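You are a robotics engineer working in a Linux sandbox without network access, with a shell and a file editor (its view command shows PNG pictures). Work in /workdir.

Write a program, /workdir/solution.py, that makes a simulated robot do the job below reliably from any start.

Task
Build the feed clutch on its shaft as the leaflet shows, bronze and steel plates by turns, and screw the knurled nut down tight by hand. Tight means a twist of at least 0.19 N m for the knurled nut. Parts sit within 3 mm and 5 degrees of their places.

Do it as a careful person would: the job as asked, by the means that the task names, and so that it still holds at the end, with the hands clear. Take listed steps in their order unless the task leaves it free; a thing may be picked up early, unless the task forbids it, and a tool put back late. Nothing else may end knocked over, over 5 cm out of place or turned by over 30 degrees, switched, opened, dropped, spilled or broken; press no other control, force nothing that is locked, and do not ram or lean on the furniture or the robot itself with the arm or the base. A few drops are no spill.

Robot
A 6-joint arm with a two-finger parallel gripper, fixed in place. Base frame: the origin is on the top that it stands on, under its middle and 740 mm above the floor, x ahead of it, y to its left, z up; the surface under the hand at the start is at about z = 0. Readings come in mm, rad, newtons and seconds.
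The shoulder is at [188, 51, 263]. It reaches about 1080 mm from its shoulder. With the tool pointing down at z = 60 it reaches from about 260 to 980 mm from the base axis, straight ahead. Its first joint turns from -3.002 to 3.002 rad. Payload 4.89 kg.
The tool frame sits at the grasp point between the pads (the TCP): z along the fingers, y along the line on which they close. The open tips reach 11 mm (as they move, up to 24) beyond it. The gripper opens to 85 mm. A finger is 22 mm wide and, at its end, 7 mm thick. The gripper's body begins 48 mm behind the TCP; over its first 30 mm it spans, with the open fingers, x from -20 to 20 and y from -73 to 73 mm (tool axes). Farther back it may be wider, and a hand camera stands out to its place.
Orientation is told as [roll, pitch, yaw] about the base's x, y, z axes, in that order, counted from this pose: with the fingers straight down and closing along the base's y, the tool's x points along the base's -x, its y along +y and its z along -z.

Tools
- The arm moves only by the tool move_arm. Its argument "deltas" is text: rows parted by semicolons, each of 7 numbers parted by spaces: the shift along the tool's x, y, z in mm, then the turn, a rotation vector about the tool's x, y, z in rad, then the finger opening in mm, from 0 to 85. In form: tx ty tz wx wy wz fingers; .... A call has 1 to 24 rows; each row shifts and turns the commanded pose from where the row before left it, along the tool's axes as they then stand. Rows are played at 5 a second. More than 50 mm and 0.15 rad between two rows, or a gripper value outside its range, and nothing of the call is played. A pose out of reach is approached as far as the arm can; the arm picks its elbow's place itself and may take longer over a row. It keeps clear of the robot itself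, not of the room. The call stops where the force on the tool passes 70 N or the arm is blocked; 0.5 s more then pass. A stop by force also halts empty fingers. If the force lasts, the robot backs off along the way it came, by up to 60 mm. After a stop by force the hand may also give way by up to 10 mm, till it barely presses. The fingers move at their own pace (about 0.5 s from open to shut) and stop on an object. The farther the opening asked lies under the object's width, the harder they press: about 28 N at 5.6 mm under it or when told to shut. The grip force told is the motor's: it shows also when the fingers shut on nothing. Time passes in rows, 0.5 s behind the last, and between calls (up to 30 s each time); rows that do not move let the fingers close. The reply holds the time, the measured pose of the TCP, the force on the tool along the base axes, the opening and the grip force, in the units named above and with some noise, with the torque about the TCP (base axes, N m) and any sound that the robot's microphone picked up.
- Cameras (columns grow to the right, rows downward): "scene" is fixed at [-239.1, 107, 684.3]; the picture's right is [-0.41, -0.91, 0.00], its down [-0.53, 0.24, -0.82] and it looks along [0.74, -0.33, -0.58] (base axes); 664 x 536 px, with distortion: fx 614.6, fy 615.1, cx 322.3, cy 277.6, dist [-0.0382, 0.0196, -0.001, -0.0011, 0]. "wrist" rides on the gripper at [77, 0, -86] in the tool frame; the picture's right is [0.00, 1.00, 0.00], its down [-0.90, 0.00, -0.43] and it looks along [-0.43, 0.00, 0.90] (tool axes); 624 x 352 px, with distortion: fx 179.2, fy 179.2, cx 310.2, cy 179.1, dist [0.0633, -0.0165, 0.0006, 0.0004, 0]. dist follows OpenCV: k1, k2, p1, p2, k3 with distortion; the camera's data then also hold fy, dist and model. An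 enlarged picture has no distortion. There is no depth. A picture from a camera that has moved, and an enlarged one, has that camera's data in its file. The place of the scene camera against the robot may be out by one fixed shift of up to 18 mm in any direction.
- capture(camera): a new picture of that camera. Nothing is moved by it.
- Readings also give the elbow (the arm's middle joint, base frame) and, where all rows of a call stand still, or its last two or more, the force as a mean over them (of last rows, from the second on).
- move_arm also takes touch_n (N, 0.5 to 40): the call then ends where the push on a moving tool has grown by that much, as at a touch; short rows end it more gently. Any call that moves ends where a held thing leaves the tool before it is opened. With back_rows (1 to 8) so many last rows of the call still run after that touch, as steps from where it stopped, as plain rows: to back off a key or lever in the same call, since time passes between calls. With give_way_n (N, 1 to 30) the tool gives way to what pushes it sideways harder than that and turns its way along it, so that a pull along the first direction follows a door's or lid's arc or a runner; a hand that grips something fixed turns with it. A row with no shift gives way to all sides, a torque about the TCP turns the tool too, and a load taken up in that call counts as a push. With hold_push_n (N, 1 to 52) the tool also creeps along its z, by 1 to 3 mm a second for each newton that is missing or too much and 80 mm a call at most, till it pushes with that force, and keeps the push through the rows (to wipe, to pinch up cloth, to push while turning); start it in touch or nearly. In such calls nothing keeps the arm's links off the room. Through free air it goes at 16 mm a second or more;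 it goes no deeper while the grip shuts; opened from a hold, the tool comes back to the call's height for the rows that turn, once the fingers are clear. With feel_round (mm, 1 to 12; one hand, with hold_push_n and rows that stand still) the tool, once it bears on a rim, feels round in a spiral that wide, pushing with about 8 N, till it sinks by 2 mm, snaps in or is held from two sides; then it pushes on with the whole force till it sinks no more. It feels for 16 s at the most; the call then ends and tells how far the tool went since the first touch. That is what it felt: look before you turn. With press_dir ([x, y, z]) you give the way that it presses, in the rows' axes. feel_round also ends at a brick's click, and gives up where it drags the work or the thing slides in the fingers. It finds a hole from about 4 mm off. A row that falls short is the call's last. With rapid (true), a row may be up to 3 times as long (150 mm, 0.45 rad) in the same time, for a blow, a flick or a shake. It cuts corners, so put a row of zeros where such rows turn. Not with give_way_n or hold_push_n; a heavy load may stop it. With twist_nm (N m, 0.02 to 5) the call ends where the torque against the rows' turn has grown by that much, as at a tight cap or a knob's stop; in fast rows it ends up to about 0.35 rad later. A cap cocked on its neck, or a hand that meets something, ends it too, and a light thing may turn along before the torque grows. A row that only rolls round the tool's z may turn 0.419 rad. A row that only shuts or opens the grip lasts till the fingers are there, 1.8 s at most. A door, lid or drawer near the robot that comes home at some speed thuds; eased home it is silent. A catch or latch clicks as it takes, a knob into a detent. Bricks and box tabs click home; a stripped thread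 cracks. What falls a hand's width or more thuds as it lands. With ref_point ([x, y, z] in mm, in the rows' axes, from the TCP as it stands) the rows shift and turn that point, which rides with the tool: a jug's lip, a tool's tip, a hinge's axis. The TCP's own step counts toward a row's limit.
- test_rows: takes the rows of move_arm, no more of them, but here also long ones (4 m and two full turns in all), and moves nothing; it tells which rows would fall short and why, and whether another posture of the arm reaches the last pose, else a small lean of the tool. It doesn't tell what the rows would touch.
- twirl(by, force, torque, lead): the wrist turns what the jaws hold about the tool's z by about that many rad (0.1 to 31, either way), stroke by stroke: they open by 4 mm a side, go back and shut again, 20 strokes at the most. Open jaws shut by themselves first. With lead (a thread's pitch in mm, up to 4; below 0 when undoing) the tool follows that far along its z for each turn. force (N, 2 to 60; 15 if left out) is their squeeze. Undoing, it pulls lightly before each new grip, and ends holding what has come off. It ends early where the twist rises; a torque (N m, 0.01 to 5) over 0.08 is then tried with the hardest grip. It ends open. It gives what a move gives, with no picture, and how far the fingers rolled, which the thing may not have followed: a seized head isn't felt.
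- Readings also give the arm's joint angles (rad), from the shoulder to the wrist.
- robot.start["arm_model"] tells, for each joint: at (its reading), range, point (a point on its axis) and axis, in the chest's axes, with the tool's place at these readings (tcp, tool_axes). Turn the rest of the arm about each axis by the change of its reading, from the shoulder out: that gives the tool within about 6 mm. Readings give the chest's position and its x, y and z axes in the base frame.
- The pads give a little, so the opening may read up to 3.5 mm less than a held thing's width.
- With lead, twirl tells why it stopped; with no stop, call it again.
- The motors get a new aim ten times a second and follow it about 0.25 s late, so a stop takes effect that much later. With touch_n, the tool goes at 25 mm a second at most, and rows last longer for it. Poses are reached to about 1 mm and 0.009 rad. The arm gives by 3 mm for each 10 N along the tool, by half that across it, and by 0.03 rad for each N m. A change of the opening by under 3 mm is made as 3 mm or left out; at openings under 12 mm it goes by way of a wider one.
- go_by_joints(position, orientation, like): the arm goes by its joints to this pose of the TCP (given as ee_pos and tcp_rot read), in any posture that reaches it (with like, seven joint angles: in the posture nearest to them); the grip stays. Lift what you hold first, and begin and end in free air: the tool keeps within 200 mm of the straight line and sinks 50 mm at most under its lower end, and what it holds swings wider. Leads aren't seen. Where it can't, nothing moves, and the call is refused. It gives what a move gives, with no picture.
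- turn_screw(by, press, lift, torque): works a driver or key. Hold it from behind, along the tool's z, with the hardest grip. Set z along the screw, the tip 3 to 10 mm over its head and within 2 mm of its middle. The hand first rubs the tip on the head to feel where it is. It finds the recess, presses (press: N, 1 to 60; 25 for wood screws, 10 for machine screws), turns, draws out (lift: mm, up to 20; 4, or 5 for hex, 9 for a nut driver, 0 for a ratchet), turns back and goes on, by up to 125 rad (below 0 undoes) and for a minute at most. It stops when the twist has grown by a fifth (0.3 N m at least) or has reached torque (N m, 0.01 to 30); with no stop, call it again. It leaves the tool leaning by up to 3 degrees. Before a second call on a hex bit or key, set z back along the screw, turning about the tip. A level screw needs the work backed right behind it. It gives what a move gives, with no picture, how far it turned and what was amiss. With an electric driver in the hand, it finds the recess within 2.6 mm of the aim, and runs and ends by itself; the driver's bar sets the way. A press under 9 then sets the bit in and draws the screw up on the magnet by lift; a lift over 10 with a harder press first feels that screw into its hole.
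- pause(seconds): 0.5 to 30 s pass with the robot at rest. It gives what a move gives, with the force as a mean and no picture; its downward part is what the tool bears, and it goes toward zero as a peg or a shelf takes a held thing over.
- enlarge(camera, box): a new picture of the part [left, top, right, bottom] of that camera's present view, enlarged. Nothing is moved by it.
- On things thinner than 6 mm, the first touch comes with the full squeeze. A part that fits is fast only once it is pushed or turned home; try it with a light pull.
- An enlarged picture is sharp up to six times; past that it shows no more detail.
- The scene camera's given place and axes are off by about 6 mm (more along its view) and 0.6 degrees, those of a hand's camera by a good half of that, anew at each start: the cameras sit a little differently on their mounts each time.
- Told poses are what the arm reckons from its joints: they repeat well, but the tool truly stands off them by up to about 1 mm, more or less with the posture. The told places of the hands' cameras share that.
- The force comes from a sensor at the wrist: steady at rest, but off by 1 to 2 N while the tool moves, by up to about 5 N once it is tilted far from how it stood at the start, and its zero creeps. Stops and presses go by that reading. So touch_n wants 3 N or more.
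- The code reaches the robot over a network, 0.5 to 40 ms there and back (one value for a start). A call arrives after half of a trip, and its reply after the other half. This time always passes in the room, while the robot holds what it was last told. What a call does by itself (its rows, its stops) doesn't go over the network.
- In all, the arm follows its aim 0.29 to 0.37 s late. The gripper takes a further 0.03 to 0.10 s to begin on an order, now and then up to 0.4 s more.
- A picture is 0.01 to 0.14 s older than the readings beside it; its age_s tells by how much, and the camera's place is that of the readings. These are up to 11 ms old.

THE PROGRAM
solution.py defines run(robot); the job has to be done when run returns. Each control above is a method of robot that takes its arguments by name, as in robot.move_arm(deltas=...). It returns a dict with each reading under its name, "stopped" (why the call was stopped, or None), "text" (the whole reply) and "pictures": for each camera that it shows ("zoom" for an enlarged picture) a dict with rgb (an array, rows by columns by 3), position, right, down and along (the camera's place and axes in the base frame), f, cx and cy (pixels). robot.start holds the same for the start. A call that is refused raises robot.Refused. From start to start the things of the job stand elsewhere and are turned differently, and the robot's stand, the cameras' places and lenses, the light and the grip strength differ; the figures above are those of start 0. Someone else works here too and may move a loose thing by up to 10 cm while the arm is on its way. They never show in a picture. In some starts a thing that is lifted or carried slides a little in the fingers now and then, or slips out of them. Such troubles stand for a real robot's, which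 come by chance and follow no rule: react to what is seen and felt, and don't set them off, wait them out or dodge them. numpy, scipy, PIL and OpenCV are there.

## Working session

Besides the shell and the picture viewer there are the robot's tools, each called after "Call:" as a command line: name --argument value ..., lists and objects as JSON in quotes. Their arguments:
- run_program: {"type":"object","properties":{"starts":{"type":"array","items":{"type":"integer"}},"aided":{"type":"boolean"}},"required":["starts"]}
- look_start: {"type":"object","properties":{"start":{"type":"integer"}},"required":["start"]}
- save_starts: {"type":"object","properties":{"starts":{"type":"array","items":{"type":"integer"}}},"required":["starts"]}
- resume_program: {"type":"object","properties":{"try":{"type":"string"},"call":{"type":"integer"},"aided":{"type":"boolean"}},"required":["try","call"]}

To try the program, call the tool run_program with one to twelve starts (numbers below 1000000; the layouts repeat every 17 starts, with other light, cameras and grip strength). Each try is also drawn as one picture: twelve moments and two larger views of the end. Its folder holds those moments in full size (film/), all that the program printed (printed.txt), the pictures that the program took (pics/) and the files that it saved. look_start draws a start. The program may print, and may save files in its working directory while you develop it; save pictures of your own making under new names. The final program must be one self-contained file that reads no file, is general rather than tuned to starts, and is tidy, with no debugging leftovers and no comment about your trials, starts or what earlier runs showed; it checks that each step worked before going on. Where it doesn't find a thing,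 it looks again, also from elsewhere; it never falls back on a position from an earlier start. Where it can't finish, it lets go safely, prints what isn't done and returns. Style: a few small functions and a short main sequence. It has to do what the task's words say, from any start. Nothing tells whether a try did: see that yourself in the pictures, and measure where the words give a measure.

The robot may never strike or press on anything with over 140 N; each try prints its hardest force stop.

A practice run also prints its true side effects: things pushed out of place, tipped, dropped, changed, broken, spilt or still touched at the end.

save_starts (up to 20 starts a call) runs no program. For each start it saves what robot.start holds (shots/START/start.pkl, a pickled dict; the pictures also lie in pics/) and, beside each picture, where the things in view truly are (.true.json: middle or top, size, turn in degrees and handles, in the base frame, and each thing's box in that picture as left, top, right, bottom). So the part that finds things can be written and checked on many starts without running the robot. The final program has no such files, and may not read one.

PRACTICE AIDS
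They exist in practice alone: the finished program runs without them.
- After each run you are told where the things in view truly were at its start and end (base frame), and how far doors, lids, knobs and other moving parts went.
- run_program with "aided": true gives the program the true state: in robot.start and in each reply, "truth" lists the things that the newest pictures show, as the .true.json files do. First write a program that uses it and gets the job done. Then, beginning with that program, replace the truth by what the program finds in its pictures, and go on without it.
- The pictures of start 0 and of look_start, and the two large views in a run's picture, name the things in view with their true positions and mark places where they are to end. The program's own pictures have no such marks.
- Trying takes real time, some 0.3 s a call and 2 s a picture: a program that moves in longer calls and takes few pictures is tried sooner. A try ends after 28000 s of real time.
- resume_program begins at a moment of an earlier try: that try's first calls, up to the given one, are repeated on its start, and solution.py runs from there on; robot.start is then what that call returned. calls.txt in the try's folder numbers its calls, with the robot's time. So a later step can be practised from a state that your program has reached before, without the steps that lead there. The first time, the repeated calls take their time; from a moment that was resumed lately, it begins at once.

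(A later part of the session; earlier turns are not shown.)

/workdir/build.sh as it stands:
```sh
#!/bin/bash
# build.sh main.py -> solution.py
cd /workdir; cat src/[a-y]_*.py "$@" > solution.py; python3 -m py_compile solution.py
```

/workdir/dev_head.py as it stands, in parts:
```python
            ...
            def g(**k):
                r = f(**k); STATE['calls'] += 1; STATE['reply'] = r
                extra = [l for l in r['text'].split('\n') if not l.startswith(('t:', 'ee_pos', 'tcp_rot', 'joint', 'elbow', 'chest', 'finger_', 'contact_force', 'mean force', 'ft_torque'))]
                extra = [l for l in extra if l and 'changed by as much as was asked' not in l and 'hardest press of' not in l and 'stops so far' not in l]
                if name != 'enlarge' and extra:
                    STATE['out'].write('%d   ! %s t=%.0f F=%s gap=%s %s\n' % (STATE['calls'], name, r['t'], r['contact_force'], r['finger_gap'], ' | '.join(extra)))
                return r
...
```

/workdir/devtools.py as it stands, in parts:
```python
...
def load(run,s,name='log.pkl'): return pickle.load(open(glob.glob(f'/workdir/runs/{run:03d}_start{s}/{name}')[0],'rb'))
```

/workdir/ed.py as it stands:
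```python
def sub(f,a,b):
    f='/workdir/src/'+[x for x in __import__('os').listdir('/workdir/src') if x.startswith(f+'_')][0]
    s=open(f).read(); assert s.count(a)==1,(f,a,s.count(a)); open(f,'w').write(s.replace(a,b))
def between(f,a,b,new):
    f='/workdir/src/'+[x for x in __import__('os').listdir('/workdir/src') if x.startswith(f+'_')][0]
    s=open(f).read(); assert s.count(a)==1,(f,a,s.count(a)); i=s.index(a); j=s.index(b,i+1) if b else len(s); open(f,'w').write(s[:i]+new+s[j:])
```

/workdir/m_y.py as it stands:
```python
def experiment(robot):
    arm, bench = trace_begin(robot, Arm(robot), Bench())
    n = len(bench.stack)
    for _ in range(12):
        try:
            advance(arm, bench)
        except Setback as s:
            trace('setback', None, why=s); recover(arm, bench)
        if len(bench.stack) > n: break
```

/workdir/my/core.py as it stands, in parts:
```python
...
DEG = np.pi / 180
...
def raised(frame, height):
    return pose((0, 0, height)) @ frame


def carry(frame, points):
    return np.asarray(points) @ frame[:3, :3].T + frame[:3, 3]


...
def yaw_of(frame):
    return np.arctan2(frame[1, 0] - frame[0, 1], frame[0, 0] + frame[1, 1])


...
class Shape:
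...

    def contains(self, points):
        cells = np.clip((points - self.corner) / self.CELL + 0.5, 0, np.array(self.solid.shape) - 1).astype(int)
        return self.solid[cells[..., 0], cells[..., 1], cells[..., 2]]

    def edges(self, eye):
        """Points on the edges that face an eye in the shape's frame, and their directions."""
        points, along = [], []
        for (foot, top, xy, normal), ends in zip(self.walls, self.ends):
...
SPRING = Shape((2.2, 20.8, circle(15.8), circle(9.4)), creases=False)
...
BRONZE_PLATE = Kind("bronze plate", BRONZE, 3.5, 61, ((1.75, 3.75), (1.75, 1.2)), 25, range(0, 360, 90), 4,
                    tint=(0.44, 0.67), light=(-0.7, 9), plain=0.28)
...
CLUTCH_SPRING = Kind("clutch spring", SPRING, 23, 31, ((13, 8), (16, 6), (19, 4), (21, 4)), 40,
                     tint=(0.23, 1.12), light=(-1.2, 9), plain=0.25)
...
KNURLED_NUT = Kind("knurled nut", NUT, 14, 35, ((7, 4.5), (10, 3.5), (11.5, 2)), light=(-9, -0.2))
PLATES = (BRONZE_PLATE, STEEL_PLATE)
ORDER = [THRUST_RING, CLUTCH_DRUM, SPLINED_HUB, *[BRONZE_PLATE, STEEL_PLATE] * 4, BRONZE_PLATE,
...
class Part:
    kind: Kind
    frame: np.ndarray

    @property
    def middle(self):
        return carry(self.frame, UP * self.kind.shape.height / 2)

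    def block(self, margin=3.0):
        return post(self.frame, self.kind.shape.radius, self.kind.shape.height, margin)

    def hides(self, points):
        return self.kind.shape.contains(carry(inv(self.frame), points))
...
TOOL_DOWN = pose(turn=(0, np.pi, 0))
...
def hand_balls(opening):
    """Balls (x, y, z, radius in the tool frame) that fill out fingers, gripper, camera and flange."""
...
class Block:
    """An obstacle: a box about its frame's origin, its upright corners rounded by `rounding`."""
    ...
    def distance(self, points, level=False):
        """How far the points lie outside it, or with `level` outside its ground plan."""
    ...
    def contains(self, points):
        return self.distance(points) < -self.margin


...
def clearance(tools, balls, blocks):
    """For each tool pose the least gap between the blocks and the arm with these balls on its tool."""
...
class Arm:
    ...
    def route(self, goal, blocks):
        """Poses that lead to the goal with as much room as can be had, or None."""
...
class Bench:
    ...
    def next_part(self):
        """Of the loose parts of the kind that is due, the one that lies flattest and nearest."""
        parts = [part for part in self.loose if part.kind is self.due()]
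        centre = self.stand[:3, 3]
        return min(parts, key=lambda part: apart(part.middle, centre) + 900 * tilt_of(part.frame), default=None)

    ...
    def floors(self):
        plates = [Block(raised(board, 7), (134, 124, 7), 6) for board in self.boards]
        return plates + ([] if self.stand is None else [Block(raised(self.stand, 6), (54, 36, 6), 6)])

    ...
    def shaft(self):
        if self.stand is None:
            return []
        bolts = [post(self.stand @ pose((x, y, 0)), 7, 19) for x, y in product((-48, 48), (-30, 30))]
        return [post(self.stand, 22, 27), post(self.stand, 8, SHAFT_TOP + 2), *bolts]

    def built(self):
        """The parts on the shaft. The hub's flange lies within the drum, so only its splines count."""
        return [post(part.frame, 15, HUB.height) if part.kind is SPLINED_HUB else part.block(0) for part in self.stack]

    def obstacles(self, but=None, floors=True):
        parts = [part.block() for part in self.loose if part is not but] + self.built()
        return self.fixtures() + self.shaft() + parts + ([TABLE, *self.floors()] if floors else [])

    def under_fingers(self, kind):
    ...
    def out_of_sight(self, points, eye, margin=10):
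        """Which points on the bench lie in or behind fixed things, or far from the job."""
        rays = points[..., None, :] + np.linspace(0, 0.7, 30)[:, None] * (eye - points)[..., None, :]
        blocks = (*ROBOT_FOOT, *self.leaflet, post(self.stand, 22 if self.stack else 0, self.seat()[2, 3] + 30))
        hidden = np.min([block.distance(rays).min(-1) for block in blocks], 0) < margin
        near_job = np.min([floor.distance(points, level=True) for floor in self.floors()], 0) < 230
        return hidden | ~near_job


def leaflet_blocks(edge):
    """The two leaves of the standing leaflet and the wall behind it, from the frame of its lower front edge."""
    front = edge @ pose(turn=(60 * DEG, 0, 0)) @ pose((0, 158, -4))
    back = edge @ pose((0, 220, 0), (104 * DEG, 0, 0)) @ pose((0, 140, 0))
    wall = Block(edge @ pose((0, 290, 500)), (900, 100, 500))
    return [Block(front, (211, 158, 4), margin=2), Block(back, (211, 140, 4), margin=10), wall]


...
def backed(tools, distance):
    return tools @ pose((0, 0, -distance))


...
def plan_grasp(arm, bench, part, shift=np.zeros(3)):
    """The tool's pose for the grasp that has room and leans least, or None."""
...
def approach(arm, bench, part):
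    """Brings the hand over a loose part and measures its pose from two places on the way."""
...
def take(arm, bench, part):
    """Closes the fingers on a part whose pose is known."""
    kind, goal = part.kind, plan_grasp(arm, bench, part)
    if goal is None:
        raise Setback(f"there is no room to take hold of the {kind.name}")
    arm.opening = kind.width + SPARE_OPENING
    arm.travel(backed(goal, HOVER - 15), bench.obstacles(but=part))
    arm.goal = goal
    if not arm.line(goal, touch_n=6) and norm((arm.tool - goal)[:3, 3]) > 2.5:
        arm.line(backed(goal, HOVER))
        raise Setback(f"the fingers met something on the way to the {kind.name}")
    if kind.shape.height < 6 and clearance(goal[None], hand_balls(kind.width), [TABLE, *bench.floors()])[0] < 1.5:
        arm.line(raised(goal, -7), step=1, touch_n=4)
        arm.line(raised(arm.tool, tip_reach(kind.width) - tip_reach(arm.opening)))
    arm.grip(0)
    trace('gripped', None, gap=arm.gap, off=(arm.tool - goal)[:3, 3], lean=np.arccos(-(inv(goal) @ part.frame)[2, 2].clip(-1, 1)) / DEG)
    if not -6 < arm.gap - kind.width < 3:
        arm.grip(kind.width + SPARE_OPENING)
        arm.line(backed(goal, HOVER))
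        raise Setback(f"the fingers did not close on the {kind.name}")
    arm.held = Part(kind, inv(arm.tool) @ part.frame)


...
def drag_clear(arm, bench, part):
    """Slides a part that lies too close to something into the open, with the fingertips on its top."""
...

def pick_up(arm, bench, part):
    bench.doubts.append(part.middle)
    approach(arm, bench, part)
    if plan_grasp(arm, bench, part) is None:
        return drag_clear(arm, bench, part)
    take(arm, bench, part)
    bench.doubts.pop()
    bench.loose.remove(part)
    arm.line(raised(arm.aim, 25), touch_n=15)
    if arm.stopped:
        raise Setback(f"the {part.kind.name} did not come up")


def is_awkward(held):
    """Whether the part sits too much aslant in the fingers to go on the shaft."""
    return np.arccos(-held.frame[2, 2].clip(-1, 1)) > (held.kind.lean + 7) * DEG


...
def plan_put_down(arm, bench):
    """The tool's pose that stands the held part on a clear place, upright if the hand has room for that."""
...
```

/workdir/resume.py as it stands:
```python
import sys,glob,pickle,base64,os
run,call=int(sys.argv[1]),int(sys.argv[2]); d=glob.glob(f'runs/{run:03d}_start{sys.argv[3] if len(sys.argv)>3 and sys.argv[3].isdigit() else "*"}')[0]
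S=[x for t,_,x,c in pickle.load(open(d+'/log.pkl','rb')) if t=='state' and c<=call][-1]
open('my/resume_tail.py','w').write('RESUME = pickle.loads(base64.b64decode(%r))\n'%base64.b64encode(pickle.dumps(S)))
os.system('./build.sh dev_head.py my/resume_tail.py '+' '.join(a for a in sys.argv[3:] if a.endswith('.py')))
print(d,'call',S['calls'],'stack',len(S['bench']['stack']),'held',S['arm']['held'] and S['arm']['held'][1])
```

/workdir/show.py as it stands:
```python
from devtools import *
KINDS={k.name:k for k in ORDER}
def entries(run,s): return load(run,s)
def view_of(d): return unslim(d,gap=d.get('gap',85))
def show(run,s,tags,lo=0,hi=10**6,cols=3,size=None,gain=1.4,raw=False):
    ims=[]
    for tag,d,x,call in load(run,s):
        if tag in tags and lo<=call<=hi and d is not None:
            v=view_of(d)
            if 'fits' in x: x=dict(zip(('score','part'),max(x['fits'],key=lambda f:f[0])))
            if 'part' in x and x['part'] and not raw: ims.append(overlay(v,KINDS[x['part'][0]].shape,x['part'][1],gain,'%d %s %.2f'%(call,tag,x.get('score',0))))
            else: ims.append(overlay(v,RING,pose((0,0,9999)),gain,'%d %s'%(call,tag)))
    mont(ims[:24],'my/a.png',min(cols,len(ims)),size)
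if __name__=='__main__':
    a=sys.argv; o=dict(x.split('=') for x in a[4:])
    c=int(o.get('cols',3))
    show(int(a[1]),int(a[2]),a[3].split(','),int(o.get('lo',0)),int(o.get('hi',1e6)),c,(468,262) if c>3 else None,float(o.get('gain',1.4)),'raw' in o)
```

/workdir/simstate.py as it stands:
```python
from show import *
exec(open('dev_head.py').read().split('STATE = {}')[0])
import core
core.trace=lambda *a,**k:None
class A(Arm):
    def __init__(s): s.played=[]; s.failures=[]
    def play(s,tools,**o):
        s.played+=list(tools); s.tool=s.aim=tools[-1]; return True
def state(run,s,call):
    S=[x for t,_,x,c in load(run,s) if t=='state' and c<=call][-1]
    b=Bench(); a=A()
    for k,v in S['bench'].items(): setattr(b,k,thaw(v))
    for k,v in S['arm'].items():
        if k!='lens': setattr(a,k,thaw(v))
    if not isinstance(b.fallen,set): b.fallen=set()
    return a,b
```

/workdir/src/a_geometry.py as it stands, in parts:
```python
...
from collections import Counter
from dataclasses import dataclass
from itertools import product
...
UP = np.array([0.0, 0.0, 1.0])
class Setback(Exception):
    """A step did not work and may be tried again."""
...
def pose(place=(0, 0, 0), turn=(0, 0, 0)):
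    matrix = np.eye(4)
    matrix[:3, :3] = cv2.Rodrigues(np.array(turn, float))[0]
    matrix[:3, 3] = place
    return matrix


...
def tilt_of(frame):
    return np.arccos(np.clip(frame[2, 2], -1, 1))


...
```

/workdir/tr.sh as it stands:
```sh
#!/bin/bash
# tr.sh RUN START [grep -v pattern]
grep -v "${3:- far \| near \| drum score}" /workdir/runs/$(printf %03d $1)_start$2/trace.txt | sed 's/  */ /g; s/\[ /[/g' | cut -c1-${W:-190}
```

```bash
cd /workdir; cat runs/062_start106/printed.txt | cut -c1-260 | head -40; cat runs/062_start106/trace.txt | cut -c1-200
```

```text
342 {} -0.11230 0.10552 -35.97867 0.00000 -0.00000 -0.00000 85.00000; 0.00000 
     [176.2, -348.9, 161.8] [0.2, -0.8, -0.2] [0.09, 0.05, 0.0] 85.1 None
344 {} 6.02752 11.06037 13.32635 0.01113 0.10862 0.00721 85.00000; 4.85205 10 
     [170.2, -249.7, 55.0] [-0.7, -1.4, -1.9] [0.2, 0.15, -0.12] 85.1 None
346 {} 1.09646 -2.51466 13.04751 -0.05314 0.00015 0.03443 43.00000 
     [158.8, -247.1, 48.5] [-0.1, -1.7, -2.2] [0.25, 0.21, -0.12] 42.8 None
347 {'touch_n': 6} 0.04916 -0.06565 29.99010 -0.00071 0.00041 -0.00094 43.00000 
     [137.3, -235.6, 31.7] [-0.2, -1.1, -1.7] [0.16, 0.16, -0.07] 42.8 None
348 {} -0.00000 -0.00000 -0.00000 0.00000 0.00000 0.00000 0.00000 
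     [137.2, -235.6, 31.8] [-0.7, -0.7, -1.2] [0.17, 0.09, -0.11] 32.0 None
349 {'touch_n': 15} 20.71609 -0.02059 -13.99440 0.00000 0.00000 -0.00000 0.00000 
     [136.9, -235.7, 53.2] [-0.2, -0.7, -3.3] [0.17, 0.23, -0.04] 32.0 None
343 far score=0.60 part=clutch spring [ 121.3 -228.     0. ] yaw 6.1 tilt 0.0
345 near score=0.50 part=clutch spring [ 122.3 -228.5    0. ] yaw 2.5 tilt 0.0
348 gripped gap=32.00 off=[ 0.64  0.27 -0.04] lean=56.00
349   ! move_arm t=505 F=[-0.2, -0.7, -3.3] gap=32.0 out of reach, approached as far as the arm can: row 1 (row 1: the arm would meet the robot's body; short by 3.0 mm and 0.0 rad)
cpu 14
```

```bash
cd /workdir; python3 resume.py 57 432 202 m_y.py; W=170 ./tr.sh 57 202 zzz | sed -n '/^3[12][0-9] /,$p' | head -70
```

```text
runs/057_start202 call 430 stack 13 held None
311 lowered short=0.46 at=[0.31 -0.1 81.66]
315 seated score=0.58 part=pressure plate [251.3 208.2 80.4] yaw 135.3 tilt 0.7 off=[0.19 -0.14 -0.26]
317 far score=0.85 part=clutch spring [244.9 143.5 5.3] yaw 45.2 tilt 27.3
319 near score=0.66 part=clutch spring [245.4 145. 5.7] yaw 45.4 tilt 28.9
322 gripped gap=31.60 off=[0.28 -0.97 0.81] lean=48.00
324 ! move_arm t=448 F=[0.0, -0.4, 1.2] gap=0.0 stopped in row 4: the held thing left the tool; the commanded pose is now the measured one
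325 setback why=the clutch spring slipped out of the fingers
330 survey missing=[]
332 far score=0.68 part=clutch spring [259.2 103.5 15.5] yaw 124.3 tilt 84.9
335 near score=0.56 part=clutch spring [260. 103.1 15.3] yaw 123.9 tilt 86.2
338 gripped gap=31.60 off=[-0. -0.56 -0.26] lean=32.00
340 ! move_arm t=475 F=[0.4, -0.4, 1.0] gap=0.0 heard: thud | stopped in row 9: the held thing left the tool; the commanded pose is now the measured one
341 setback why=the clutch spring slipped out of the fingers
386 survey missing=['clutch spring']
386 setback why=the clutch spring is nowhere to be seen
389 seated score=0.21 part=clutch spring [250.1 208.4 96.6] yaw 135.1 tilt 1.5 off=[-0.92 0.02 2.93]
391 seated score=0.20 part=clutch spring [250.7 208.9 94.8] yaw 134.5 tilt 1.5 off=[-0.38 0.49 1.1 ]
393 seated score=0.14 part=clutch spring [251.1 208.3 94. ] yaw 134.6 tilt 0.1 off=[0.02 -0.04 0.34]
430 survey missing=[]
432 far score=0.00 part=clutch spring [744.3 233.7 15.7] yaw -44.1 tilt 83.9
432 setback why=the clutch spring is no longer where it was seen
437 survey missing=[]
439 far score=0.00 part=clutch spring [731.1 250.1 14.3] yaw 116.9 tilt 71.0
439 setback why=the clutch spring is no longer where it was seen
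482 survey missing=['clutch spring']
482 setback why=the clutch spring is nowhere to be seen
485 seated score=0.17 part=clutch spring [251. 208.4 93.8] yaw 134.7 tilt 0.2 off=[-0.05 0.04 0.1 ]
488 seated score=0.14 part=clutch spring [251. 208.3 93.9] yaw 134.9 tilt 0.2 off=[-0.06 -0.02 0.23]
491 seated score=0.14 part=clutch spring [251.1 208.4 95.4] yaw 134.8 tilt 0.2 off=[-0.01 0.08 1.66]
534 survey missing=[]
536 far score=0.00 part=clutch spring [729.7 250.6 15.3] yaw 127.3 tilt 82.8
536 setback why=the clutch spring is no longer where it was seen
574 survey missing=[]
576 far score=0.00 part=clutch spring [729.6 250.7 15.4] yaw 126.6 tilt 82.5
576 setback why=the clutch spring is no longer where it was seen
617 survey missing=['clutch spring']
617 setback why=the clutch spring is nowhere to be seen
620 seated score=0.22 part=clutch spring [252. 208.5 96.7] yaw 134.9 tilt 0.5 off=[0.91 0.17 2.97]
622 seated score=0.12 part=clutch spring [251.1 208.4 94.3] yaw 134.7 tilt 0.1 off=[0.04 0. 0.62]
624 seated score=0.20 part=clutch spring [251. 208.4 94.1] yaw 135.0 tilt 0.2 off=[-0.09 0.04 0.35]
671 survey missing=['clutch spring']
671 setback why=the clutch spring is nowhere to be seen
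cpu 103
```

Call:
resume_program --try "057_start202" --call 430

```text
start 202: the program ran to its end; ended at 925 s after 219 calls; force stops 0; side effects: none; picture: runs/063_start202/film.png
truly, at the start (base frame, mm): thrust ring middle [116.0, 545.0, 26.0], turned -45.0 degrees; clutch drum middle [325.0, 274.0, 24.0], turned 112.0 degrees; splined hub middle [-72.0, 317.0, 21.0], turned 31.0 degrees; lugged bronze plate middle [-12.0, 418.0, 26.0], turned -61.0 degrees; splined steel plate middle [319.0, -52.0, 26.0], turned -3.0 degrees; lugged bronze plate middle [53.0, 353.0, 26.0], turned -53.0 degrees; splined steel plate middle [405.0, -83.0, 26.0], turned 31.0 degrees; lugged bronze plate middle [118.0, 288.0, 26.0], turned -45.0 degrees; splined steel plate middle [492.0, -115.0, 26.0], turned 65.0 degrees; lugged bronze plate middle [52.0, 481.0, 26.0], turned -37.0 degrees; splined steel plate middle [350.0, 33.0, 26.0], turned 99.0 degrees; lugged bronze plate middle [117.0, 416.0, 26.0], turned -29.0 degrees; pressure plate middle [436.0, 1.0, 21.0], turned -20.0 degrees; clutch spring middle [240.0, 141.0, 18.0], turned 4.0 degrees; spring collar middle [381.0, 117.0, 27.0], turned -20.0 degrees; knurled nut middle [496.0, 53.0, 21.0], turned -103.0 degrees
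truly, at the end (base frame, mm): clutch drum middle [251.0, 208.0, 62.0], turned 134.0 degrees; lugged bronze plate middle [252.0, 208.0, 73.0], turned -46.0 degrees; lugged bronze plate middle [251.0, 208.0, 60.0], turned -134.0 degrees; lugged bronze plate middle [252.0, 209.0, 54.0], turned -43.0 degrees; lugged bronze plate middle [251.0, 208.0, 79.0], turned -46.0 degrees; lugged bronze plate middle [251.0, 208.0, 66.0], turned -46.0 degrees; pressure plate middle [251.0, 208.0, 88.0], turned 18.0 degrees; clutch spring middle [736.0, 242.0, 16.0], turned 41.0 degrees; spring collar middle [381.0, 117.0, 27.0], turned -20.0 degrees; knurled nut middle [496.0, 53.0, 21.0], turned -103.0 degrees; parts board middle [114.0, 413.0, 14.0], turned -45.0 degrees
```

```bash
cd /workdir; W=200 ./tr.sh 63 202 zzz | head -50
```

```text
432 far score=0.58 part=clutch spring [744.1 233.5 15.4] yaw -44.3 tilt 82.8
434 near score=0.45 part=clutch spring [730. 250.4 15.9] yaw 130.1 tilt 90.0
434 setback why=there is no room to take hold of the clutch spring
469 survey missing=[]
471 far score=0.59 part=clutch spring [744. 233.9 15.3] yaw -44.1 tilt 82.5
473 near score=0.43 part=clutch spring [730.1 250.2 15.4] yaw 125.2 tilt 81.9
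473 setback why=there is no room to take hold of the clutch spring
516 survey missing=['clutch spring']
516 setback why=the clutch spring is nowhere to be seen
519 seated score=0.16 part=clutch spring [251.1 208.4 93.9] yaw 134.8 tilt 0.0 off=[-0.01 -0. 0.21]
522 seated score=0.15 part=clutch spring [251.1 208.3 94. ] yaw 134.9 tilt 0.1 off=[0. -0.03 0.3 ]
525 seated score=0.21 part=clutch spring [251. 208.4 95.9] yaw 135.0 tilt 0.4 off=[-0.04 0.08 2.18]
538 survey missing=[]
540 far score=0.54 part=clutch spring [729.4 250.2 15.4] yaw 127.6 tilt 82.5
542 near score=0.36 part=clutch spring [729.5 251.7 15.7] yaw 122.7 tilt 87.4
542 setback why=there is no room to take hold of the clutch spring
547 survey missing=[]
549 far score=0.56 part=clutch spring [731.2 250.3 14. ] yaw 116.9 tilt 71.0
551 near score=0.30 part=clutch spring [730. 250.7 15.1] yaw 126.8 tilt 82.5
551 setback why=there is no room to take hold of the clutch spring
592 survey missing=['clutch spring']
592 setback why=the clutch spring is nowhere to be seen
595 seated score=0.14 part=clutch spring [251.1 208.3 93.8] yaw 134.7 tilt 0.1 off=[-0.01 -0.02 0.12]
597 seated score=0.13 part=clutch spring [251.1 208.5 94.7] yaw 134.8 tilt 0.2 off=[0.03 0.09 0.96]
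599 seated score=0.19 part=clutch spring [251. 208.4 94.1] yaw 134.9 tilt 0.2 off=[-0.06 0.04 0.42]
648 survey missing=['clutch spring']
648 setback why=the clutch spring is nowhere to be seen
cpu 98
```

```bash
cd /workdir; python3 show.py 63 202 far,near lo=432 hi=473 cols=2; cat > t49.py <<'E'
from simstate import *
import core
np.set_printoptions(precision=1,suppress=True,linewidth=150)
L=load(63,202)
for t,v,x,c in L:
    if t=='near':
        a,b=state(57,202,432); p=b.next_part(); p.frame=x['part'][1]; a.aim=a.tool=v['tool']; break
print(p.middle, [ (bd[:3,3], yaw_of(bd)/DEG) for bd in b.boards])
for f in b.floors(): print('floor dist', f.distance(p.middle,level=True))
for f in b.leaflet: print('leaflet dist', f.distance(p.middle), f.frame[:3,3], yaw_of(f.frame)/DEG, carry(inv(f.frame),p.middle))
print([(q.kind.name,q.middle) for q in b.loose])
E
python3 t49.py; grep -h leaflet shots/202/pics/*scene*.true.json | head -3; python3 - <<'E'
import json,glob
for f in glob.glob('/workdir/shots/202/pics/*.true.json'):
    d=json.load(open(f))
    print(f, type(d), list(d)[:5] if isinstance(d,dict) else '')
E
```

```text
[737.4 241.6  15.9] [(array([115.8, 409.6,   0. ]), np.float64(134.90482397602096)), (array([433.3,  -3.5,   0. ]), np.float64(159.8923498190503))]
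floor dist 461.6060308431053
floor dist 215.14044512497648
floor dist 419.2206237749241
leaflet dist 183.60246291710732 [441.8 415.2 134.8] -48.000000000000036 [ 326.8  -51.3 -149. ]
leaflet dist 108.55374053760228 [518.9 484.6 135.8] -48.000000000000036 [ 326.8 -116.3   29.2]
leaflet dist 4.114101945114157 [596.1 554.1 500. ] -48.000000000000036 [ 326.8 -104.1 -484.1]
[('spring collar', array([380.1, 116.6,  26.5])), ('knurled nut', array([496.5,  53.5,  21. ])), ('clutch spring', array([737.4, 241.6,  15.9]))]
/workdir/shots/202/pics/000_wrist.true.json <class 'dict'> ['time_s', 'things']
/workdir/shots/202/pics/000_scene.true.json <class 'dict'> ['time_s', 'things']
```

View /workdir/my/a.png

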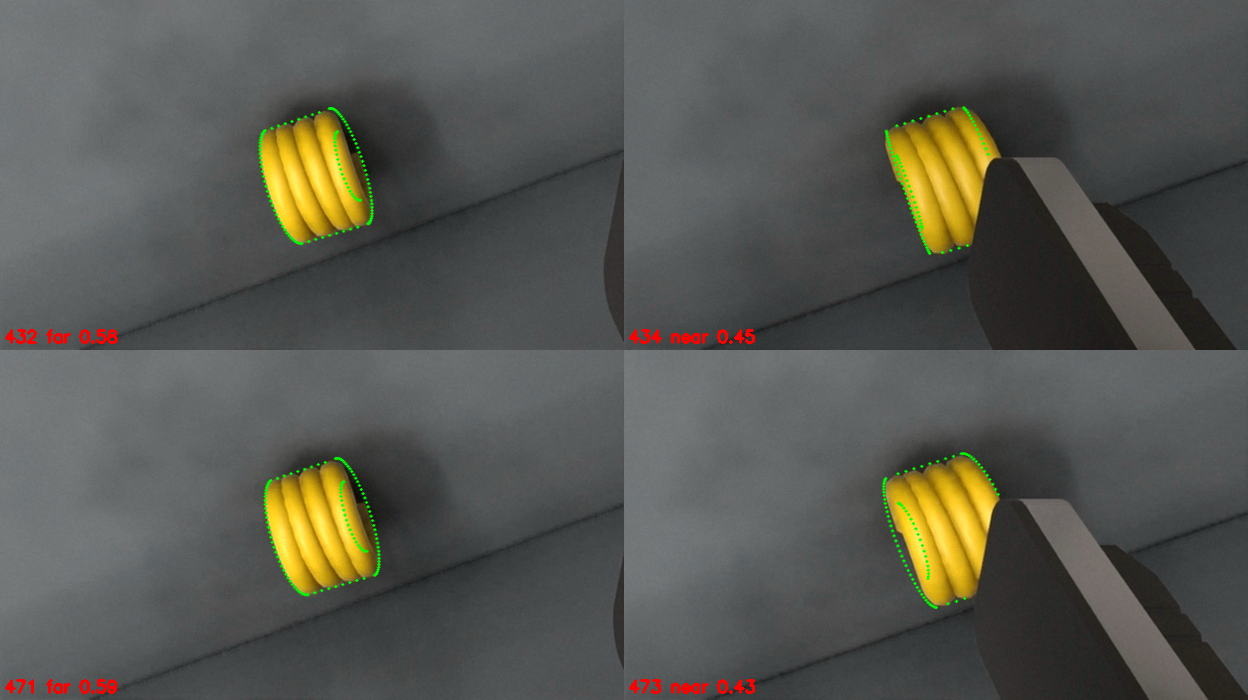

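View /workdir/runs/063_start202/film.png

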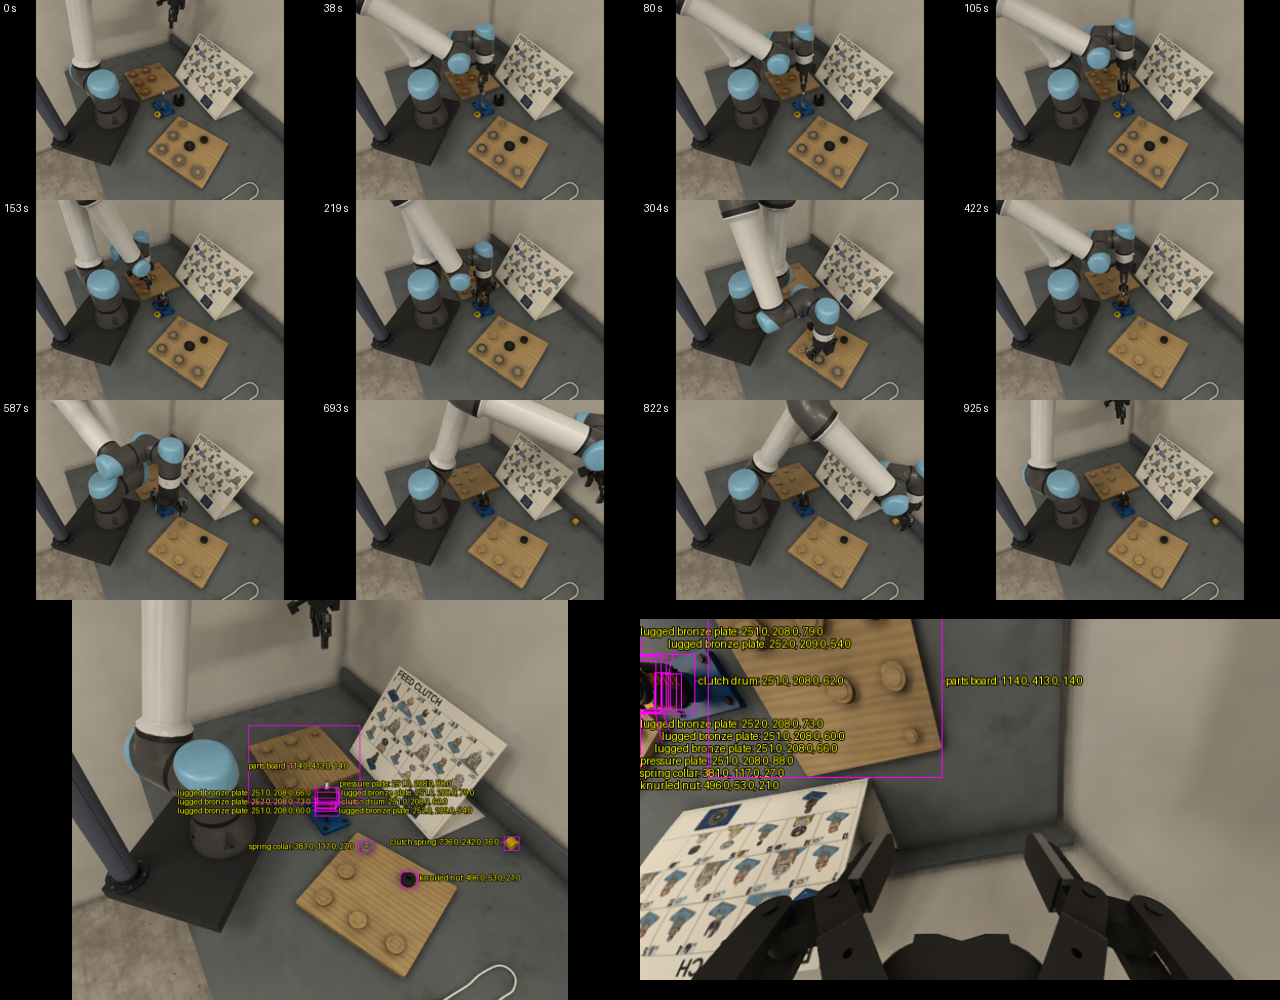

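```bash
cd /workdir; cp -r src src_bak_063; head -22 src/a_geometry.py; cat m_y.py; python3 - <<'E'
from ed import sub
sub('a','from dataclasses import dataclass','from dataclasses import dataclass, replace')
sub('b','''PLATES = (BRONZE_PLATE''','''LYING_SPRING = replace(CLUTCH_SPRING, width=23, grips=((16, 8), (21, 5)), ways=(0, 180), lean=60)
PLATES = (BRONZE_PLATE''')
sub('d','''    def contains(self, points):
        return self.distance(points) < -self.margin
''','''    def contains(self, points):
        return self.distance(points) < -self.margin

    def clear_of(self, points):
        """The block with no more margin than leaves the points outside it."""
        return replace(self, margin=np.clip(self.distance(points).min() + self.margin, 0, self.margin))
''')
sub('f','''        parts = [part.block() for part in self.loose if part is not but] + self.built()
        return self.fixtures() + self.shaft() + parts''','''        parts = [part.block() for part in self.loose if part is not but] + self.built()
        fixtures = [block.clear_of(but.rims) if but else block for block in self.fixtures()]
        return fixtures + self.shaft() + parts''')
sub('f','''        hidden = np.min([block.distance(rays).min(-1) for block in blocks], 0) < margin
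        near_job = np.min([floor.distance(points, level=True) for floor in self.floors()], 0) < 230
''','''        hidden = np.min([block.distance(rays).min(-1) + block.margin for block in blocks], 0) < margin
        near_job = np.min([floor.distance(points, level=True) for floor in self.floors()], 0) < 230 + 60 * self.searches
''')
sub('f','wall = Block(edge @ pose((0, 290, 500)), (900, 100, 500))','wall = Block(edge @ pose((0, 320, 500)), (900, 100, 500), margin=30)')
sub('b','''    def block(self, margin=3.0):''','''    @property
    def rims(self):
        return carry(self.frame, self.kind.shape.rims)

    def block(self, margin=3.0):''')
sub('h','''        raise Setback(f"the fingers did not close on the {kind.name}")
    arm.held = Part(kind, inv(arm.tool) @ part.frame)
''','''        raise Setback(f"the fingers did not close on the {kind.name}")
''')
sub('h','''def pick_up(arm, bench, part):
    bench.doubts.append(part.middle)
    approach(arm, bench, part)
    if plan_grasp(arm, bench, part) is None:
        return drag_clear(arm, bench, part)
    take(arm, bench, part)
    bench.doubts.pop()
    bench.loose.remove(part)
''','''def by_its_ends(spring):
    """A spring that lies on its side, as a part that is gripped by its end faces."""
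    x, y, _ = spring.frame[:3, 2]
    return Part(LYING_SPRING, pose(spring.middle - SPRING.radius * UP, np.arctan2(x, -y) * UP))


def pick_up(arm, bench, part):
    bench.doubts.append(part.middle)
    approach(arm, bench, part)
    cramped = plan_grasp(arm, bench, part) is None
    if cramped and not (part.kind is CLUTCH_SPRING and tilt_of(part.frame) > 70 * DEG):
        return drag_clear(arm, bench, part)
    bench.loose.remove(part)
    take(arm, bench, by_its_ends(part) if cramped else part)
    arm.held = Part(part.kind, inv(arm.tool) @ part.frame)
    bench.doubts.pop()
''')
E
grep -n "take(arm" src/*.py; grep -n "shape.rims" src/*.py
```

```text
"""Builds the feed clutch on its shaft and screws the knurled nut down tight.

Every part is found with the wrist camera by fitting its edges, measured again
in the fingers, threaded on the shaft under a force limit and checked on its
seat. Lengths are in mm, angles in rad, poses are 4x4 matrices in the base frame.
"""
from collections import Counter
from dataclasses import dataclass
from itertools import product

import cv2
import numpy as np
from numpy.linalg import inv, norm
from scipy.optimize import least_squares
from scipy.spatial.transform import Rotation

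cv2.setNumThreads(1)

DEG = np.pi / 180
UP = np.array([0.0, 0.0, 1.0])


def experiment(robot):
    arm, bench = trace_begin(robot, Arm(robot), Bench())
    n = len(bench.stack)
    for _ in range(12):
        try:
            advance(arm, bench)
        except Setback as s:
            trace('setback', None, why=s); recover(arm, bench)
        if len(bench.stack) > n: break
src/h_handling.py:78:def take(arm, bench, part):
src/h_handling.py:153:    take(arm, bench, by_its_ends(part) if cramped else part)
src/i_mounting.py:226:        take(arm, bench, part)
src/b_shapes.py:186:        return carry(self.frame, self.kind.shape.rims)
src/d_arm.py:257:        rims = carry(self.held.frame, self.held.kind.shape.rims[::12])
src/f_bench.py:95:        rims = carry(frame, kind.shape.rims) + shifts[:, None]
src/f_bench.py:120:            leaning.append(raised(frame, min(heights) - carry(frame, shape.rims)[:, 2].min()))
src/h_handling.py:102:    rims, blocks = carry(part.frame, part.kind.shape.rims[::4]) + 2 * UP, bench.obstacles(but=part)
src/h_handling.py:114:    blocks, top = bench.obstacles(but=part), carry(part.frame, part.kind.shape.rims)[:, 2].max()
src/h_handling.py:184:        frame = raised(frame, -carry(frame, held.kind.shape.rims)[:, 2].min())
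```

```bash
cd /workdir; cat src/i_mounting.py
```

```text
# --------------------------------------------------------- building the clutch

THREAD_PITCH = 1.75
NUT_TORQUE = 0.35
WIGGLE, ONE_SPLINE = (3, -6, 10, -14, 7), (5,) * 13


def measure_held(arm, bench):
    """Measures how the part sits in the fingers."""
    kind, expected = arm.held.kind, arm.carried()
    view = arm.close_up(expected.middle, kind.shape.radius + kind.shape.height / 4 + 6)
    grip = carry(arm.tool, (0, 0, tip_reach(arm.gap) - 4))
    swung = [pose(grip, arm.tool[:3, 1] * tilt * DEG) @ pose(-grip) @ expected.frame for tilt in (0, -10, 10, -20, 20)]
    score, frame = fit_part(kind, swung, view, 10, (4, 4, 4, 0.2, 0.2, 0.2))
    trace('held', view, score=score, part=Part(kind, frame), expected=expected.frame)
    if score < 0.25 or not bench.looks_right(kind, frame, view):
        raise Setback(f"the {kind.name} is not to be made out in the fingers")
    arm.held.frame = inv(arm.tool) @ frame


def placings(bench, kind):
    """The poses in which a part fits on its seat: lugs in the drum's slots, teeth between the hub's splines."""
    seat = bench.seat()
    for part in bench.stack:
        if (kind, part.kind) in ((BRONZE_PLATE, CLUTCH_DRUM), (STEEL_PLATE, SPLINED_HUB)):
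            seat = seat @ spin(yaw_of(inv(seat) @ part.frame))
    count = kind.folds or 24
    return np.stack([seat @ spin(2 * np.pi * i / count) for i in range(count)])


def carry_to_shaft(arm, bench):
    """Holds the part over the shaft, turned so that the hand has room all the way down."""
    options = placings(bench, arm.held.kind)
    heights = (SHAFT_TOP + 12, max(options[0, 2, 3], 70))
    high, low = (at_height(options, z) @ inv(arm.held.frame) for z in heights)
    blocks = [TABLE, *bench.fixtures(), *(part.block() for part in bench.loose)]
    room = np.minimum(clearance(high, hand_balls(85), blocks), clearance(low, hand_balls(85), blocks))
    merit = np.minimum(room, 20) - arm.effort(high)
    if room[merit.argmax()] < 2:
        raise Setback(f"the hand has no room at the shaft as it holds the {arm.held.kind.name}")
    arm.travel(high[merit.argmax()], bench.obstacles())


def aim_at_shaft(arm, bench):
    """Lines the held part up just over the shaft's tip. Returns its pose on its seat."""
    now = arm.carried()
    placing = min(placings(bench, now.kind), key=lambda option: abs(yaw_of(inv(option) @ now.frame)))
    if not now.kind.folds:
        placing = placing @ spin(yaw_of(inv(placing) @ now.frame))
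    arm.settle(at_height(placing, SHAFT_TOP + 3) @ inv(arm.held.frame))
    return placing


def release_height(bench, held, placing):
    """How low the hand can bring the part's foot."""
    heights = np.arange(placing[2, 3] + 0.5, SHAFT_TOP, 0.5)
    tools = at_height(np.tile(placing, (len(heights), 1, 1)), heights) @ inv(held.frame)
    blocks = bench.fixtures() + bench.shaft() + bench.under_fingers(held.kind)
    blocked = clearance(tools, hand_balls(held.kind.width + 1), blocks) < 0.3
    return heights[blocked].max(initial=heights[0] - 0.5) + 0.5


def work_down(arm, bench, depth, turns=WIGGLE, slack=1.2):
    """Lowers the tool by so much along the shaft. Where it catches, it pushes lightly and tries these turns."""
    goal = arm.tool[2, 3] - depth
    for _ in range(4):
        arm.line(at_height(arm.aim, goal), step=3, touch_n=8)
        caught = arm.tool[2, 3]
        trace('lowered', None, short=caught - goal, at=(arm.carried().frame - bench.stand)[:3, 3] if arm.held else None)
        if caught < goal + slack:
            return
        for turn in (0, *turns):
            arm.press(6, bench.stand[:3, 3], turn * DEG)
            trace('pressed', None, turn=turn, short=arm.tool[2, 3] - goal)
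            if arm.stopped:
                arm.press(6, bench.stand[:3, 3], -np.sign(turn) * 2 * DEG)
                break
            if arm.tool[2, 3] < max(caught - 3, goal + slack):
                break
        else:
            return


def start_nut(arm, bench):
    """Turns the nut on under a light push, and tells by a light pull whether its thread has caught."""
    arm.line(raised(arm.aim, -9), step=1.5, touch_n=4)
    arm.press(5, bench.stand[:3, 3], -70 * DEG)
    trace('started', None, at=(arm.carried().frame - bench.stand)[:3, 3], stop=arm.stopped)
    caught = not arm.line(raised(arm.aim, 7), step=1, touch_n=10)
    trace('pulled', None, at=(arm.carried().frame - bench.stand)[:3, 3], caught=caught, F=STATE['reply']['contact_force'])
    return caught


def thread(arm, bench):
    """Slides the held part down the shaft as far as the hand gets; tells whether it went over the tip.

    The pressure plate hides its splines, so it is turned on and on till they drop in.
    """
    kind, placing = arm.held.kind, aim_at_shaft(arm, bench)
    if kind is KNURLED_NUT:
        return start_nut(arm, bench)
    depth = arm.carried().frame[2, 3] - release_height(bench, arm.held, placing)
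    work_down(arm, bench, depth, ONE_SPLINE if kind is PRESSURE_PLATE else WIGGLE, 1.2 if kind is STEEL_PLATE else 2)
    return arm.carried().frame[2, 3] < THREAD_TOP - 4


def draw_off(arm):
    """Lifts the held part to just above the shaft."""
    arm.line(raised(arm.aim, SHAFT_TOP + 12 - arm.carried().frame[2, 3]), step=5, touch_n=15)


def mount(arm, bench):
    """Threads the held part on the shaft and lets it go as near its seat as the hand gets."""
    kind = arm.held.kind
    carry_to_shaft(arm, bench)
    for _ in range(3):
        measure_held(arm, bench)
        if is_awkward(arm.held):
            return
        if thread(arm, bench):
            break
        draw_off(arm)
    else:
        raise Setback(f"the {kind.name} does not go over the shaft's tip")
    arm.let_go(8)
    bench.unchecked = True
    arm.line(at_height(arm.aim, max(arm.aim[2, 3] + 30, SHAFT_TOP + 20)))


def views_of_shaft(arm, bench):
    """Close views of the shaft from one side after another, the first from where the hand is if that will do."""
    place, yaw = bench.stand[:3, 3], yaw_of(arm.tool @ TOOL_DOWN)
    nut = next((part for part in bench.stack if part.kind is KNURLED_NUT), None)
    ready = apart(arm.tool[:3, 3], place) < 25 and tilt_of(arm.tool @ TOOL_DOWN) < 10 * DEG and arm.tool[2, 3] < 200
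    for turn in (0, 70, -70):
        if turn or not ready:
            visit(arm, bench, place + 175 * UP, yaw + turn * DEG)
        if arm.gap < 80:
            arm.grip(85)
        yield arm.close_up(place + 90 * UP, 62, bench.hiding(place, but=nut))


def caught_poses(kind, seat):
    """Poses in which a part may hang above its seat. Plates catch no higher than on the hub, and lean as they do."""
    turns = np.arange(0, 2 * np.pi / kind.folds, 15 * DEG) if kind.folds else [0]
    ways = [heading(way * DEG) for way in range(0, 360, 45) if kind.shape.height < 15]
    lies = [pose()] + [pose(aside * np.cross(way, UP), tilt * DEG * way)
                       for way in ways for aside, tilt in ((1, 17), (3.5, 9))]
    rises = np.arange(0, (95 if kind in PLATES else SHAFT_TOP + 2) - seat[2, 3], 3)
    return [raised(seat, rise) @ lie @ spin(turn) for rise, lie, turn in product(rises, lies, turns)]


def fit_on_shaft(bench, kind, seat, view):
    """The part as it shows on the shaft, on its seat or caught above it, or None."""
    score, frame = refine(kind.shape, seat, [view], (0.4, 0.4, 3, 0.02, 0.02, 0.1))
    if score < 0.5:
        guesses = sorted(caught_poses(kind, seat), key=lambda guess: -view.slide(kind.shape, guess, 0)[0])
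        fits = [refine(kind.shape, guess, [view], (2, 2, 4, 0.1, 0.1, 0.2), (3, 2, 1.2, 0.7, 0.5))
                for guess in guesses[:10]]
        other, caught = max(fits, key=lambda fit: fit[0])
        if other > score + 0.08:
            score, frame = other, caught
    trace('seated', view, score=score, part=Part(kind, frame), off=(frame - seat)[:3, 3])
    if score > 0.3 and frame[2, 3] > seat[2, 3] - 3.5 and bench.looks_right(kind, frame, view):
        return Part(kind, frame)
    return None


def find_on_shaft(arm, bench, kind, seat):
    """Looks for a part on the shaft: (part or None, the last view)."""
    for view in views_of_shaft(arm, bench):
        part = fit_on_shaft(bench, kind, seat, view)
        if part:
            break
    return part, view


def over_shaft(arm, bench, yaws, opening):
    """Brings the empty hand right over the shaft, at the heading among these that suits it best."""
    tools = np.stack([looking_down(bench.stand[:3, 3] + (SHAFT_TOP + 45) * UP, yaw) for yaw in yaws])
    room = clearance(at_height(tools, 100), hand_balls(opening), bench.fixtures())
    above = tools[np.argmax(np.minimum(room, 20) - arm.effort(tools))]
    arm.travel(above, bench.obstacles())
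    arm.opening = opening
    arm.settle(above)


def tamp(arm, bench, part):
    """Sets the fingertips on a plate that has caught on the hub, slides it to the middle and works it down."""
    centre = bench.stand[:3, 3]
    aside = (part.middle + 4 * part.frame[:3, 2] - centre) * (1, 1, 0)
    over_shaft(arm, bench, np.arctan2(aside[1], aside[0]) + np.array([0, np.pi]), 32.0)
    low = bench.stack[1].frame[2, 3] + DRUM.height - 2 + tip_reach(arm.gap)
    arm.line(pose(aside) @ arm.aim)
    if not arm.line(at_height(arm.aim, low), step=3, touch_n=4):
        trace('touched', None, short=arm.tool[2, 3] - low, aside=aside)
        arm.press(4, centre, shift=-aside)
        trace('dragged', None, short=arm.tool[2, 3] - low)
        work_down(arm, bench, arm.tool[2, 3] - low)
    arm.line(at_height(arm.aim, SHAFT_TOP + 30))


def follow_drum(bench, view):
    """The drum turns freely on the shaft, so its turn is measured anew."""
    drum = bench.stack[1]
    view.blockers = view.blockers[:1] + bench.hiding(drum.middle, but=drum)
    fits = [refine(DRUM, drum.frame @ spin(turn * DEG), [view], (0.3, 0.3, 1, 0.001, 0.001, 0.1))
            for turn in range(0, 90, 6)]
    score, frame = max(fits, key=lambda fit: fit[0])
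    if score < fits[0][0] + 0.05:
        score, frame = fits[0]
    trace('drum', None, score=score, yaw=yaw_of(frame) / DEG)
    if score > 0.25:
        drum.frame = drum.frame @ spin(yaw_of(inv(drum.frame) @ frame))


def free_caught(arm, bench, part):
    """Tamps a plate that has caught. What does not go down that way is taken off the shaft again."""
    on_drum = part.kind is BRONZE_PLATE and tilt_of(part.frame) < 5 * DEG and part.frame[2, 3] > 84
    bench.tamps += 1
    if part.kind in PLATES and not on_drum and bench.tamps % 3:
        tamp(arm, bench, part)
    else:
        take(arm, bench, part)
        draw_off(arm)


def check_shaft(arm, bench):
    """Counts the part that is due as fitted if it lies on its seat, and frees it if it has caught."""
    kind, seat = bench.due(), bench.seat()
    part, view = find_on_shaft(arm, bench, kind, placings(bench, kind)[0])
    highest = SHAFT_TOP + 2 if kind is KNURLED_NUT else seat[2, 3] + 3.5
    seated = part and part.frame[2, 3] < highest and tilt_of(part.frame) < 5 * DEG
    if seated:
        part.frame = seat @ spin(yaw_of(inv(seat) @ part.frame))
        bench.stack.append(part)
        bench.tamps = 0
        arm.failures.clear()
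    if BRONZE_PLATE in ORDER[len(bench.stack):][:1]:
        follow_drum(bench, view)
    if part and not seated:
        free_caught(arm, bench, part)
    bench.unchecked = bool(part and not seated and not arm.held)


def nut_height(arm, bench):
    """How high the nut's foot stands on the shaft."""
    nut, _ = find_on_shaft(arm, bench, KNURLED_NUT, bench.seat(-1))
    if nut is None:
        bench.stack.pop()
        raise Setback("the knurled nut is not to be seen on the shaft")
    return nut.frame[2, 3]


def straddle_nut(arm, bench, foot):
    over_shaft(arm, bench, np.arange(0, 360, 15) * DEG, KNURLED_NUT.width + SPARE_OPENING)
    if not arm.line(at_height(arm.aim, foot + 3 + tip_reach(KNURLED_NUT.width)), step=5, touch_n=6):
        raise Setback("the fingers met something on the way to the knurled nut")


def final_twist(arm):
    """Grips the nut and turns on by small steps; returns the twist that it holds against."""
    idle = arm.twist
    arm.grip(0)
    for _ in range(12):
        arm.play([arm.aim @ spin(0.015)] * 3)
        trace('twist', None, twist=arm.twist - idle)
        if arm.twist - idle > NUT_TORQUE:
            break
    twist = arm.twist - idle
    arm.let_go(SPARE_OPENING)
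    return twist


def tighten(arm, bench):
    """Runs the nut down with the fingers, and checks that it lies on the collar and holds against a twist."""
    straddle_nut(arm, bench, nut_height(arm, bench))
    for _ in range(3):
        arm.twirl(by=16, torque=NUT_TORQUE, lead=THREAD_PITCH)
        if arm.stopped:
            break
    twist = final_twist(arm)
    arm.line(raised(arm.aim, 25))
    foot = nut_height(arm, bench)
    trace('tight', None, twist=twist, foot=foot)
    if foot < bench.seat(-1)[2, 3] + 3.5:
        bench.tight = twist > NUT_TORQUE
    elif twist > NUT_TORQUE:
        straddle_nut(arm, bench, foot)
        arm.twirl(by=-7, force=40, lead=-THREAD_PITCH)
        arm.let_go(SPARE_OPENING)
        raise Setback("the knurled nut bound before it was down")
```

```bash
cd /workdir; python3 - <<'E'
from ed import sub
sub('h','''def take(arm, bench, part):
    """Closes the fingers on a part whose pose is known."""
    kind, goal = part.kind, plan_grasp(arm, bench, part)
''','''def by_its_ends(spring):
    """A spring that lies on its side, as a part that is gripped by its end faces."""
    x, y, _ = spring.frame[:3, 2]
    return Part(LYING_SPRING, pose(spring.middle - SPRING.radius * UP, np.arctan2(x, -y) * UP))


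def take(arm, bench, part, endwise=False):
    """Closes the fingers on a part whose pose is known."""
    target = by_its_ends(part) if endwise else part
    kind, goal = target.kind, plan_grasp(arm, bench, target)
''')
sub('h','''        raise Setback(f"the fingers did not close on the {kind.name}")
''','''        raise Setback(f"the fingers did not close on the {kind.name}")
    arm.held = Part(part.kind, inv(arm.tool) @ part.frame)
''')
sub('h','''def by_its_ends(spring):
    """A spring that lies on its side, as a part that is gripped by its end faces."""
    x, y, _ = spring.frame[:3, 2]
    return Part(LYING_SPRING, pose(spring.middle - SPRING.radius * UP, np.arctan2(x, -y) * UP))


def pick_up''','def pick_up')
sub('h','''    take(arm, bench, by_its_ends(part) if cramped else part)
    arm.held = Part(part.kind, inv(arm.tool) @ part.frame)
''','''    take(arm, bench, part, endwise=cramped)
''')
sub('h','carry(part.frame, part.kind.shape.rims[::4]) + 2 * UP','part.rims[::4] + 2 * UP')
sub('h','carry(part.frame, part.kind.shape.rims)[:, 2].max()','part.rims[:, 2].max()')
sub('d','carry(self.held.frame, self.held.kind.shape.rims[::12])','self.held.rims[::12]')
E
./build.sh dev_head.py; cat > t50.py <<'E'
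from simstate import *
import core
np.set_printoptions(precision=1,suppress=True,linewidth=150)
for t,v,x,c in load(63,202):
    if t=='near':
        a,b=state(57,202,432); p=b.next_part(); p.frame=x['part'][1]; a.aim=a.tool=v['tool']; a.gap=a.opening=85
        w=b.leaflet[2]; b.leaflet[2]=Block(w.frame@pose((0,30,0)),w.half,margin=30)
        b.loose.remove(p)
        g0=plan_grasp(a,b,p); q=by_its_ends(p); g=plan_grasp(a,b,q)
        print(c,p.middle,'normal',g0 is not None, None if g is None else (g[:3,3], 'tilt',tilt_of(g@TOOL_DOWN)/DEG,'y.axis',g[:3,1]@p.frame[:3,2], clearance(g[None],hand_balls(35),b.obstacles(but=q))))
        if g is not None:
            a.opening=35; r=a.route(backed(g,30),b.obstacles(but=p)); print('  route',None if r is None else len(r))
            a.aim=a.tool=raised(g,25); a.gap=22; a.opening=0; a.held=Part(p.kind,inv(g)@p.frame); print('  awkward',is_awkward(a.held))
            pd=plan_put_down(a,b); print('  put',pd[:3,3],tilt_of(pd@TOOL_DOWN)/DEG,tilt_of(pd@a.held.frame)/DEG, (lambda r: None if r is None else len(r))(a.route(raised(pd,20),b.obstacles())))
E
python3 t50.py; cat resume.py
```

```text
434 [737.4 241.6  15.9] normal False (array([726.6, 232.5,  33.8]), 'tilt', np.float64(48.000000000000014), 'y.axis', np.float64(-0.9999999996662178), array([5.8]))
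  route 7
  awkward True
  put [549.3  -9.9  41.2] 59.99900944138109 29.99999999999998 19
473 [736.7 240.9  17. ] normal False (array([725.1, 232.8,  34.9]), 'tilt', np.float64(48.000000000000014), 'y.axis', np.float64(-0.9899342804055875), array([4.]))
  route 7
  awkward True
  put [548.6 -11.1  43.3] 54.56591291997254 29.99999999999998 18
542 [735.7 242.1  16.3] normal False (array([723.9, 234.4,  34.2]), 'tilt', np.float64(48.000000000000014), 'y.axis', np.float64(-0.9989640112494751), array([3.2]))
  route 7
  awkward True
  put [549.1 -10.3  41.9] 58.25505930157618 29.99999999999999 18
551 [736.9 241.6  16.7] normal False (array([725.6, 233.2,  34.6]), 'tilt', np.float64(48.000000000000014), 'y.axis', np.float64(-0.9913478901575237), array([4.6]))
  route 7
  awkward True
  put [548.7 -11.   43.2] 54.96118901454346 30.000000000000004 18
import sys,glob,pickle,base64,os
run,call=int(sys.argv[1]),int(sys.argv[2]); d=glob.glob(f'runs/{run:03d}_start{sys.argv[3] if len(sys.argv)>3 and sys.argv[3].isdigit() else "*"}')[0]
S=[x for t,_,x,c in pickle.load(open(d+'/log.pkl','rb')) if t=='state' and c<=call][-1]
open('my/resume_tail.py','w').write('RESUME = pickle.loads(base64.b64decode(%r))\n'%base64.b64encode(pickle.dumps(S)))
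os.system('./build.sh dev_head.py my/resume_tail.py '+' '.join(a for a in sys.argv[3:] if a.endswith('.py')))
print(d,'call',S['calls'],'stack',len(S['bench']['stack']),'held',S['arm']['held'] and S['arm']['held'][1])
```

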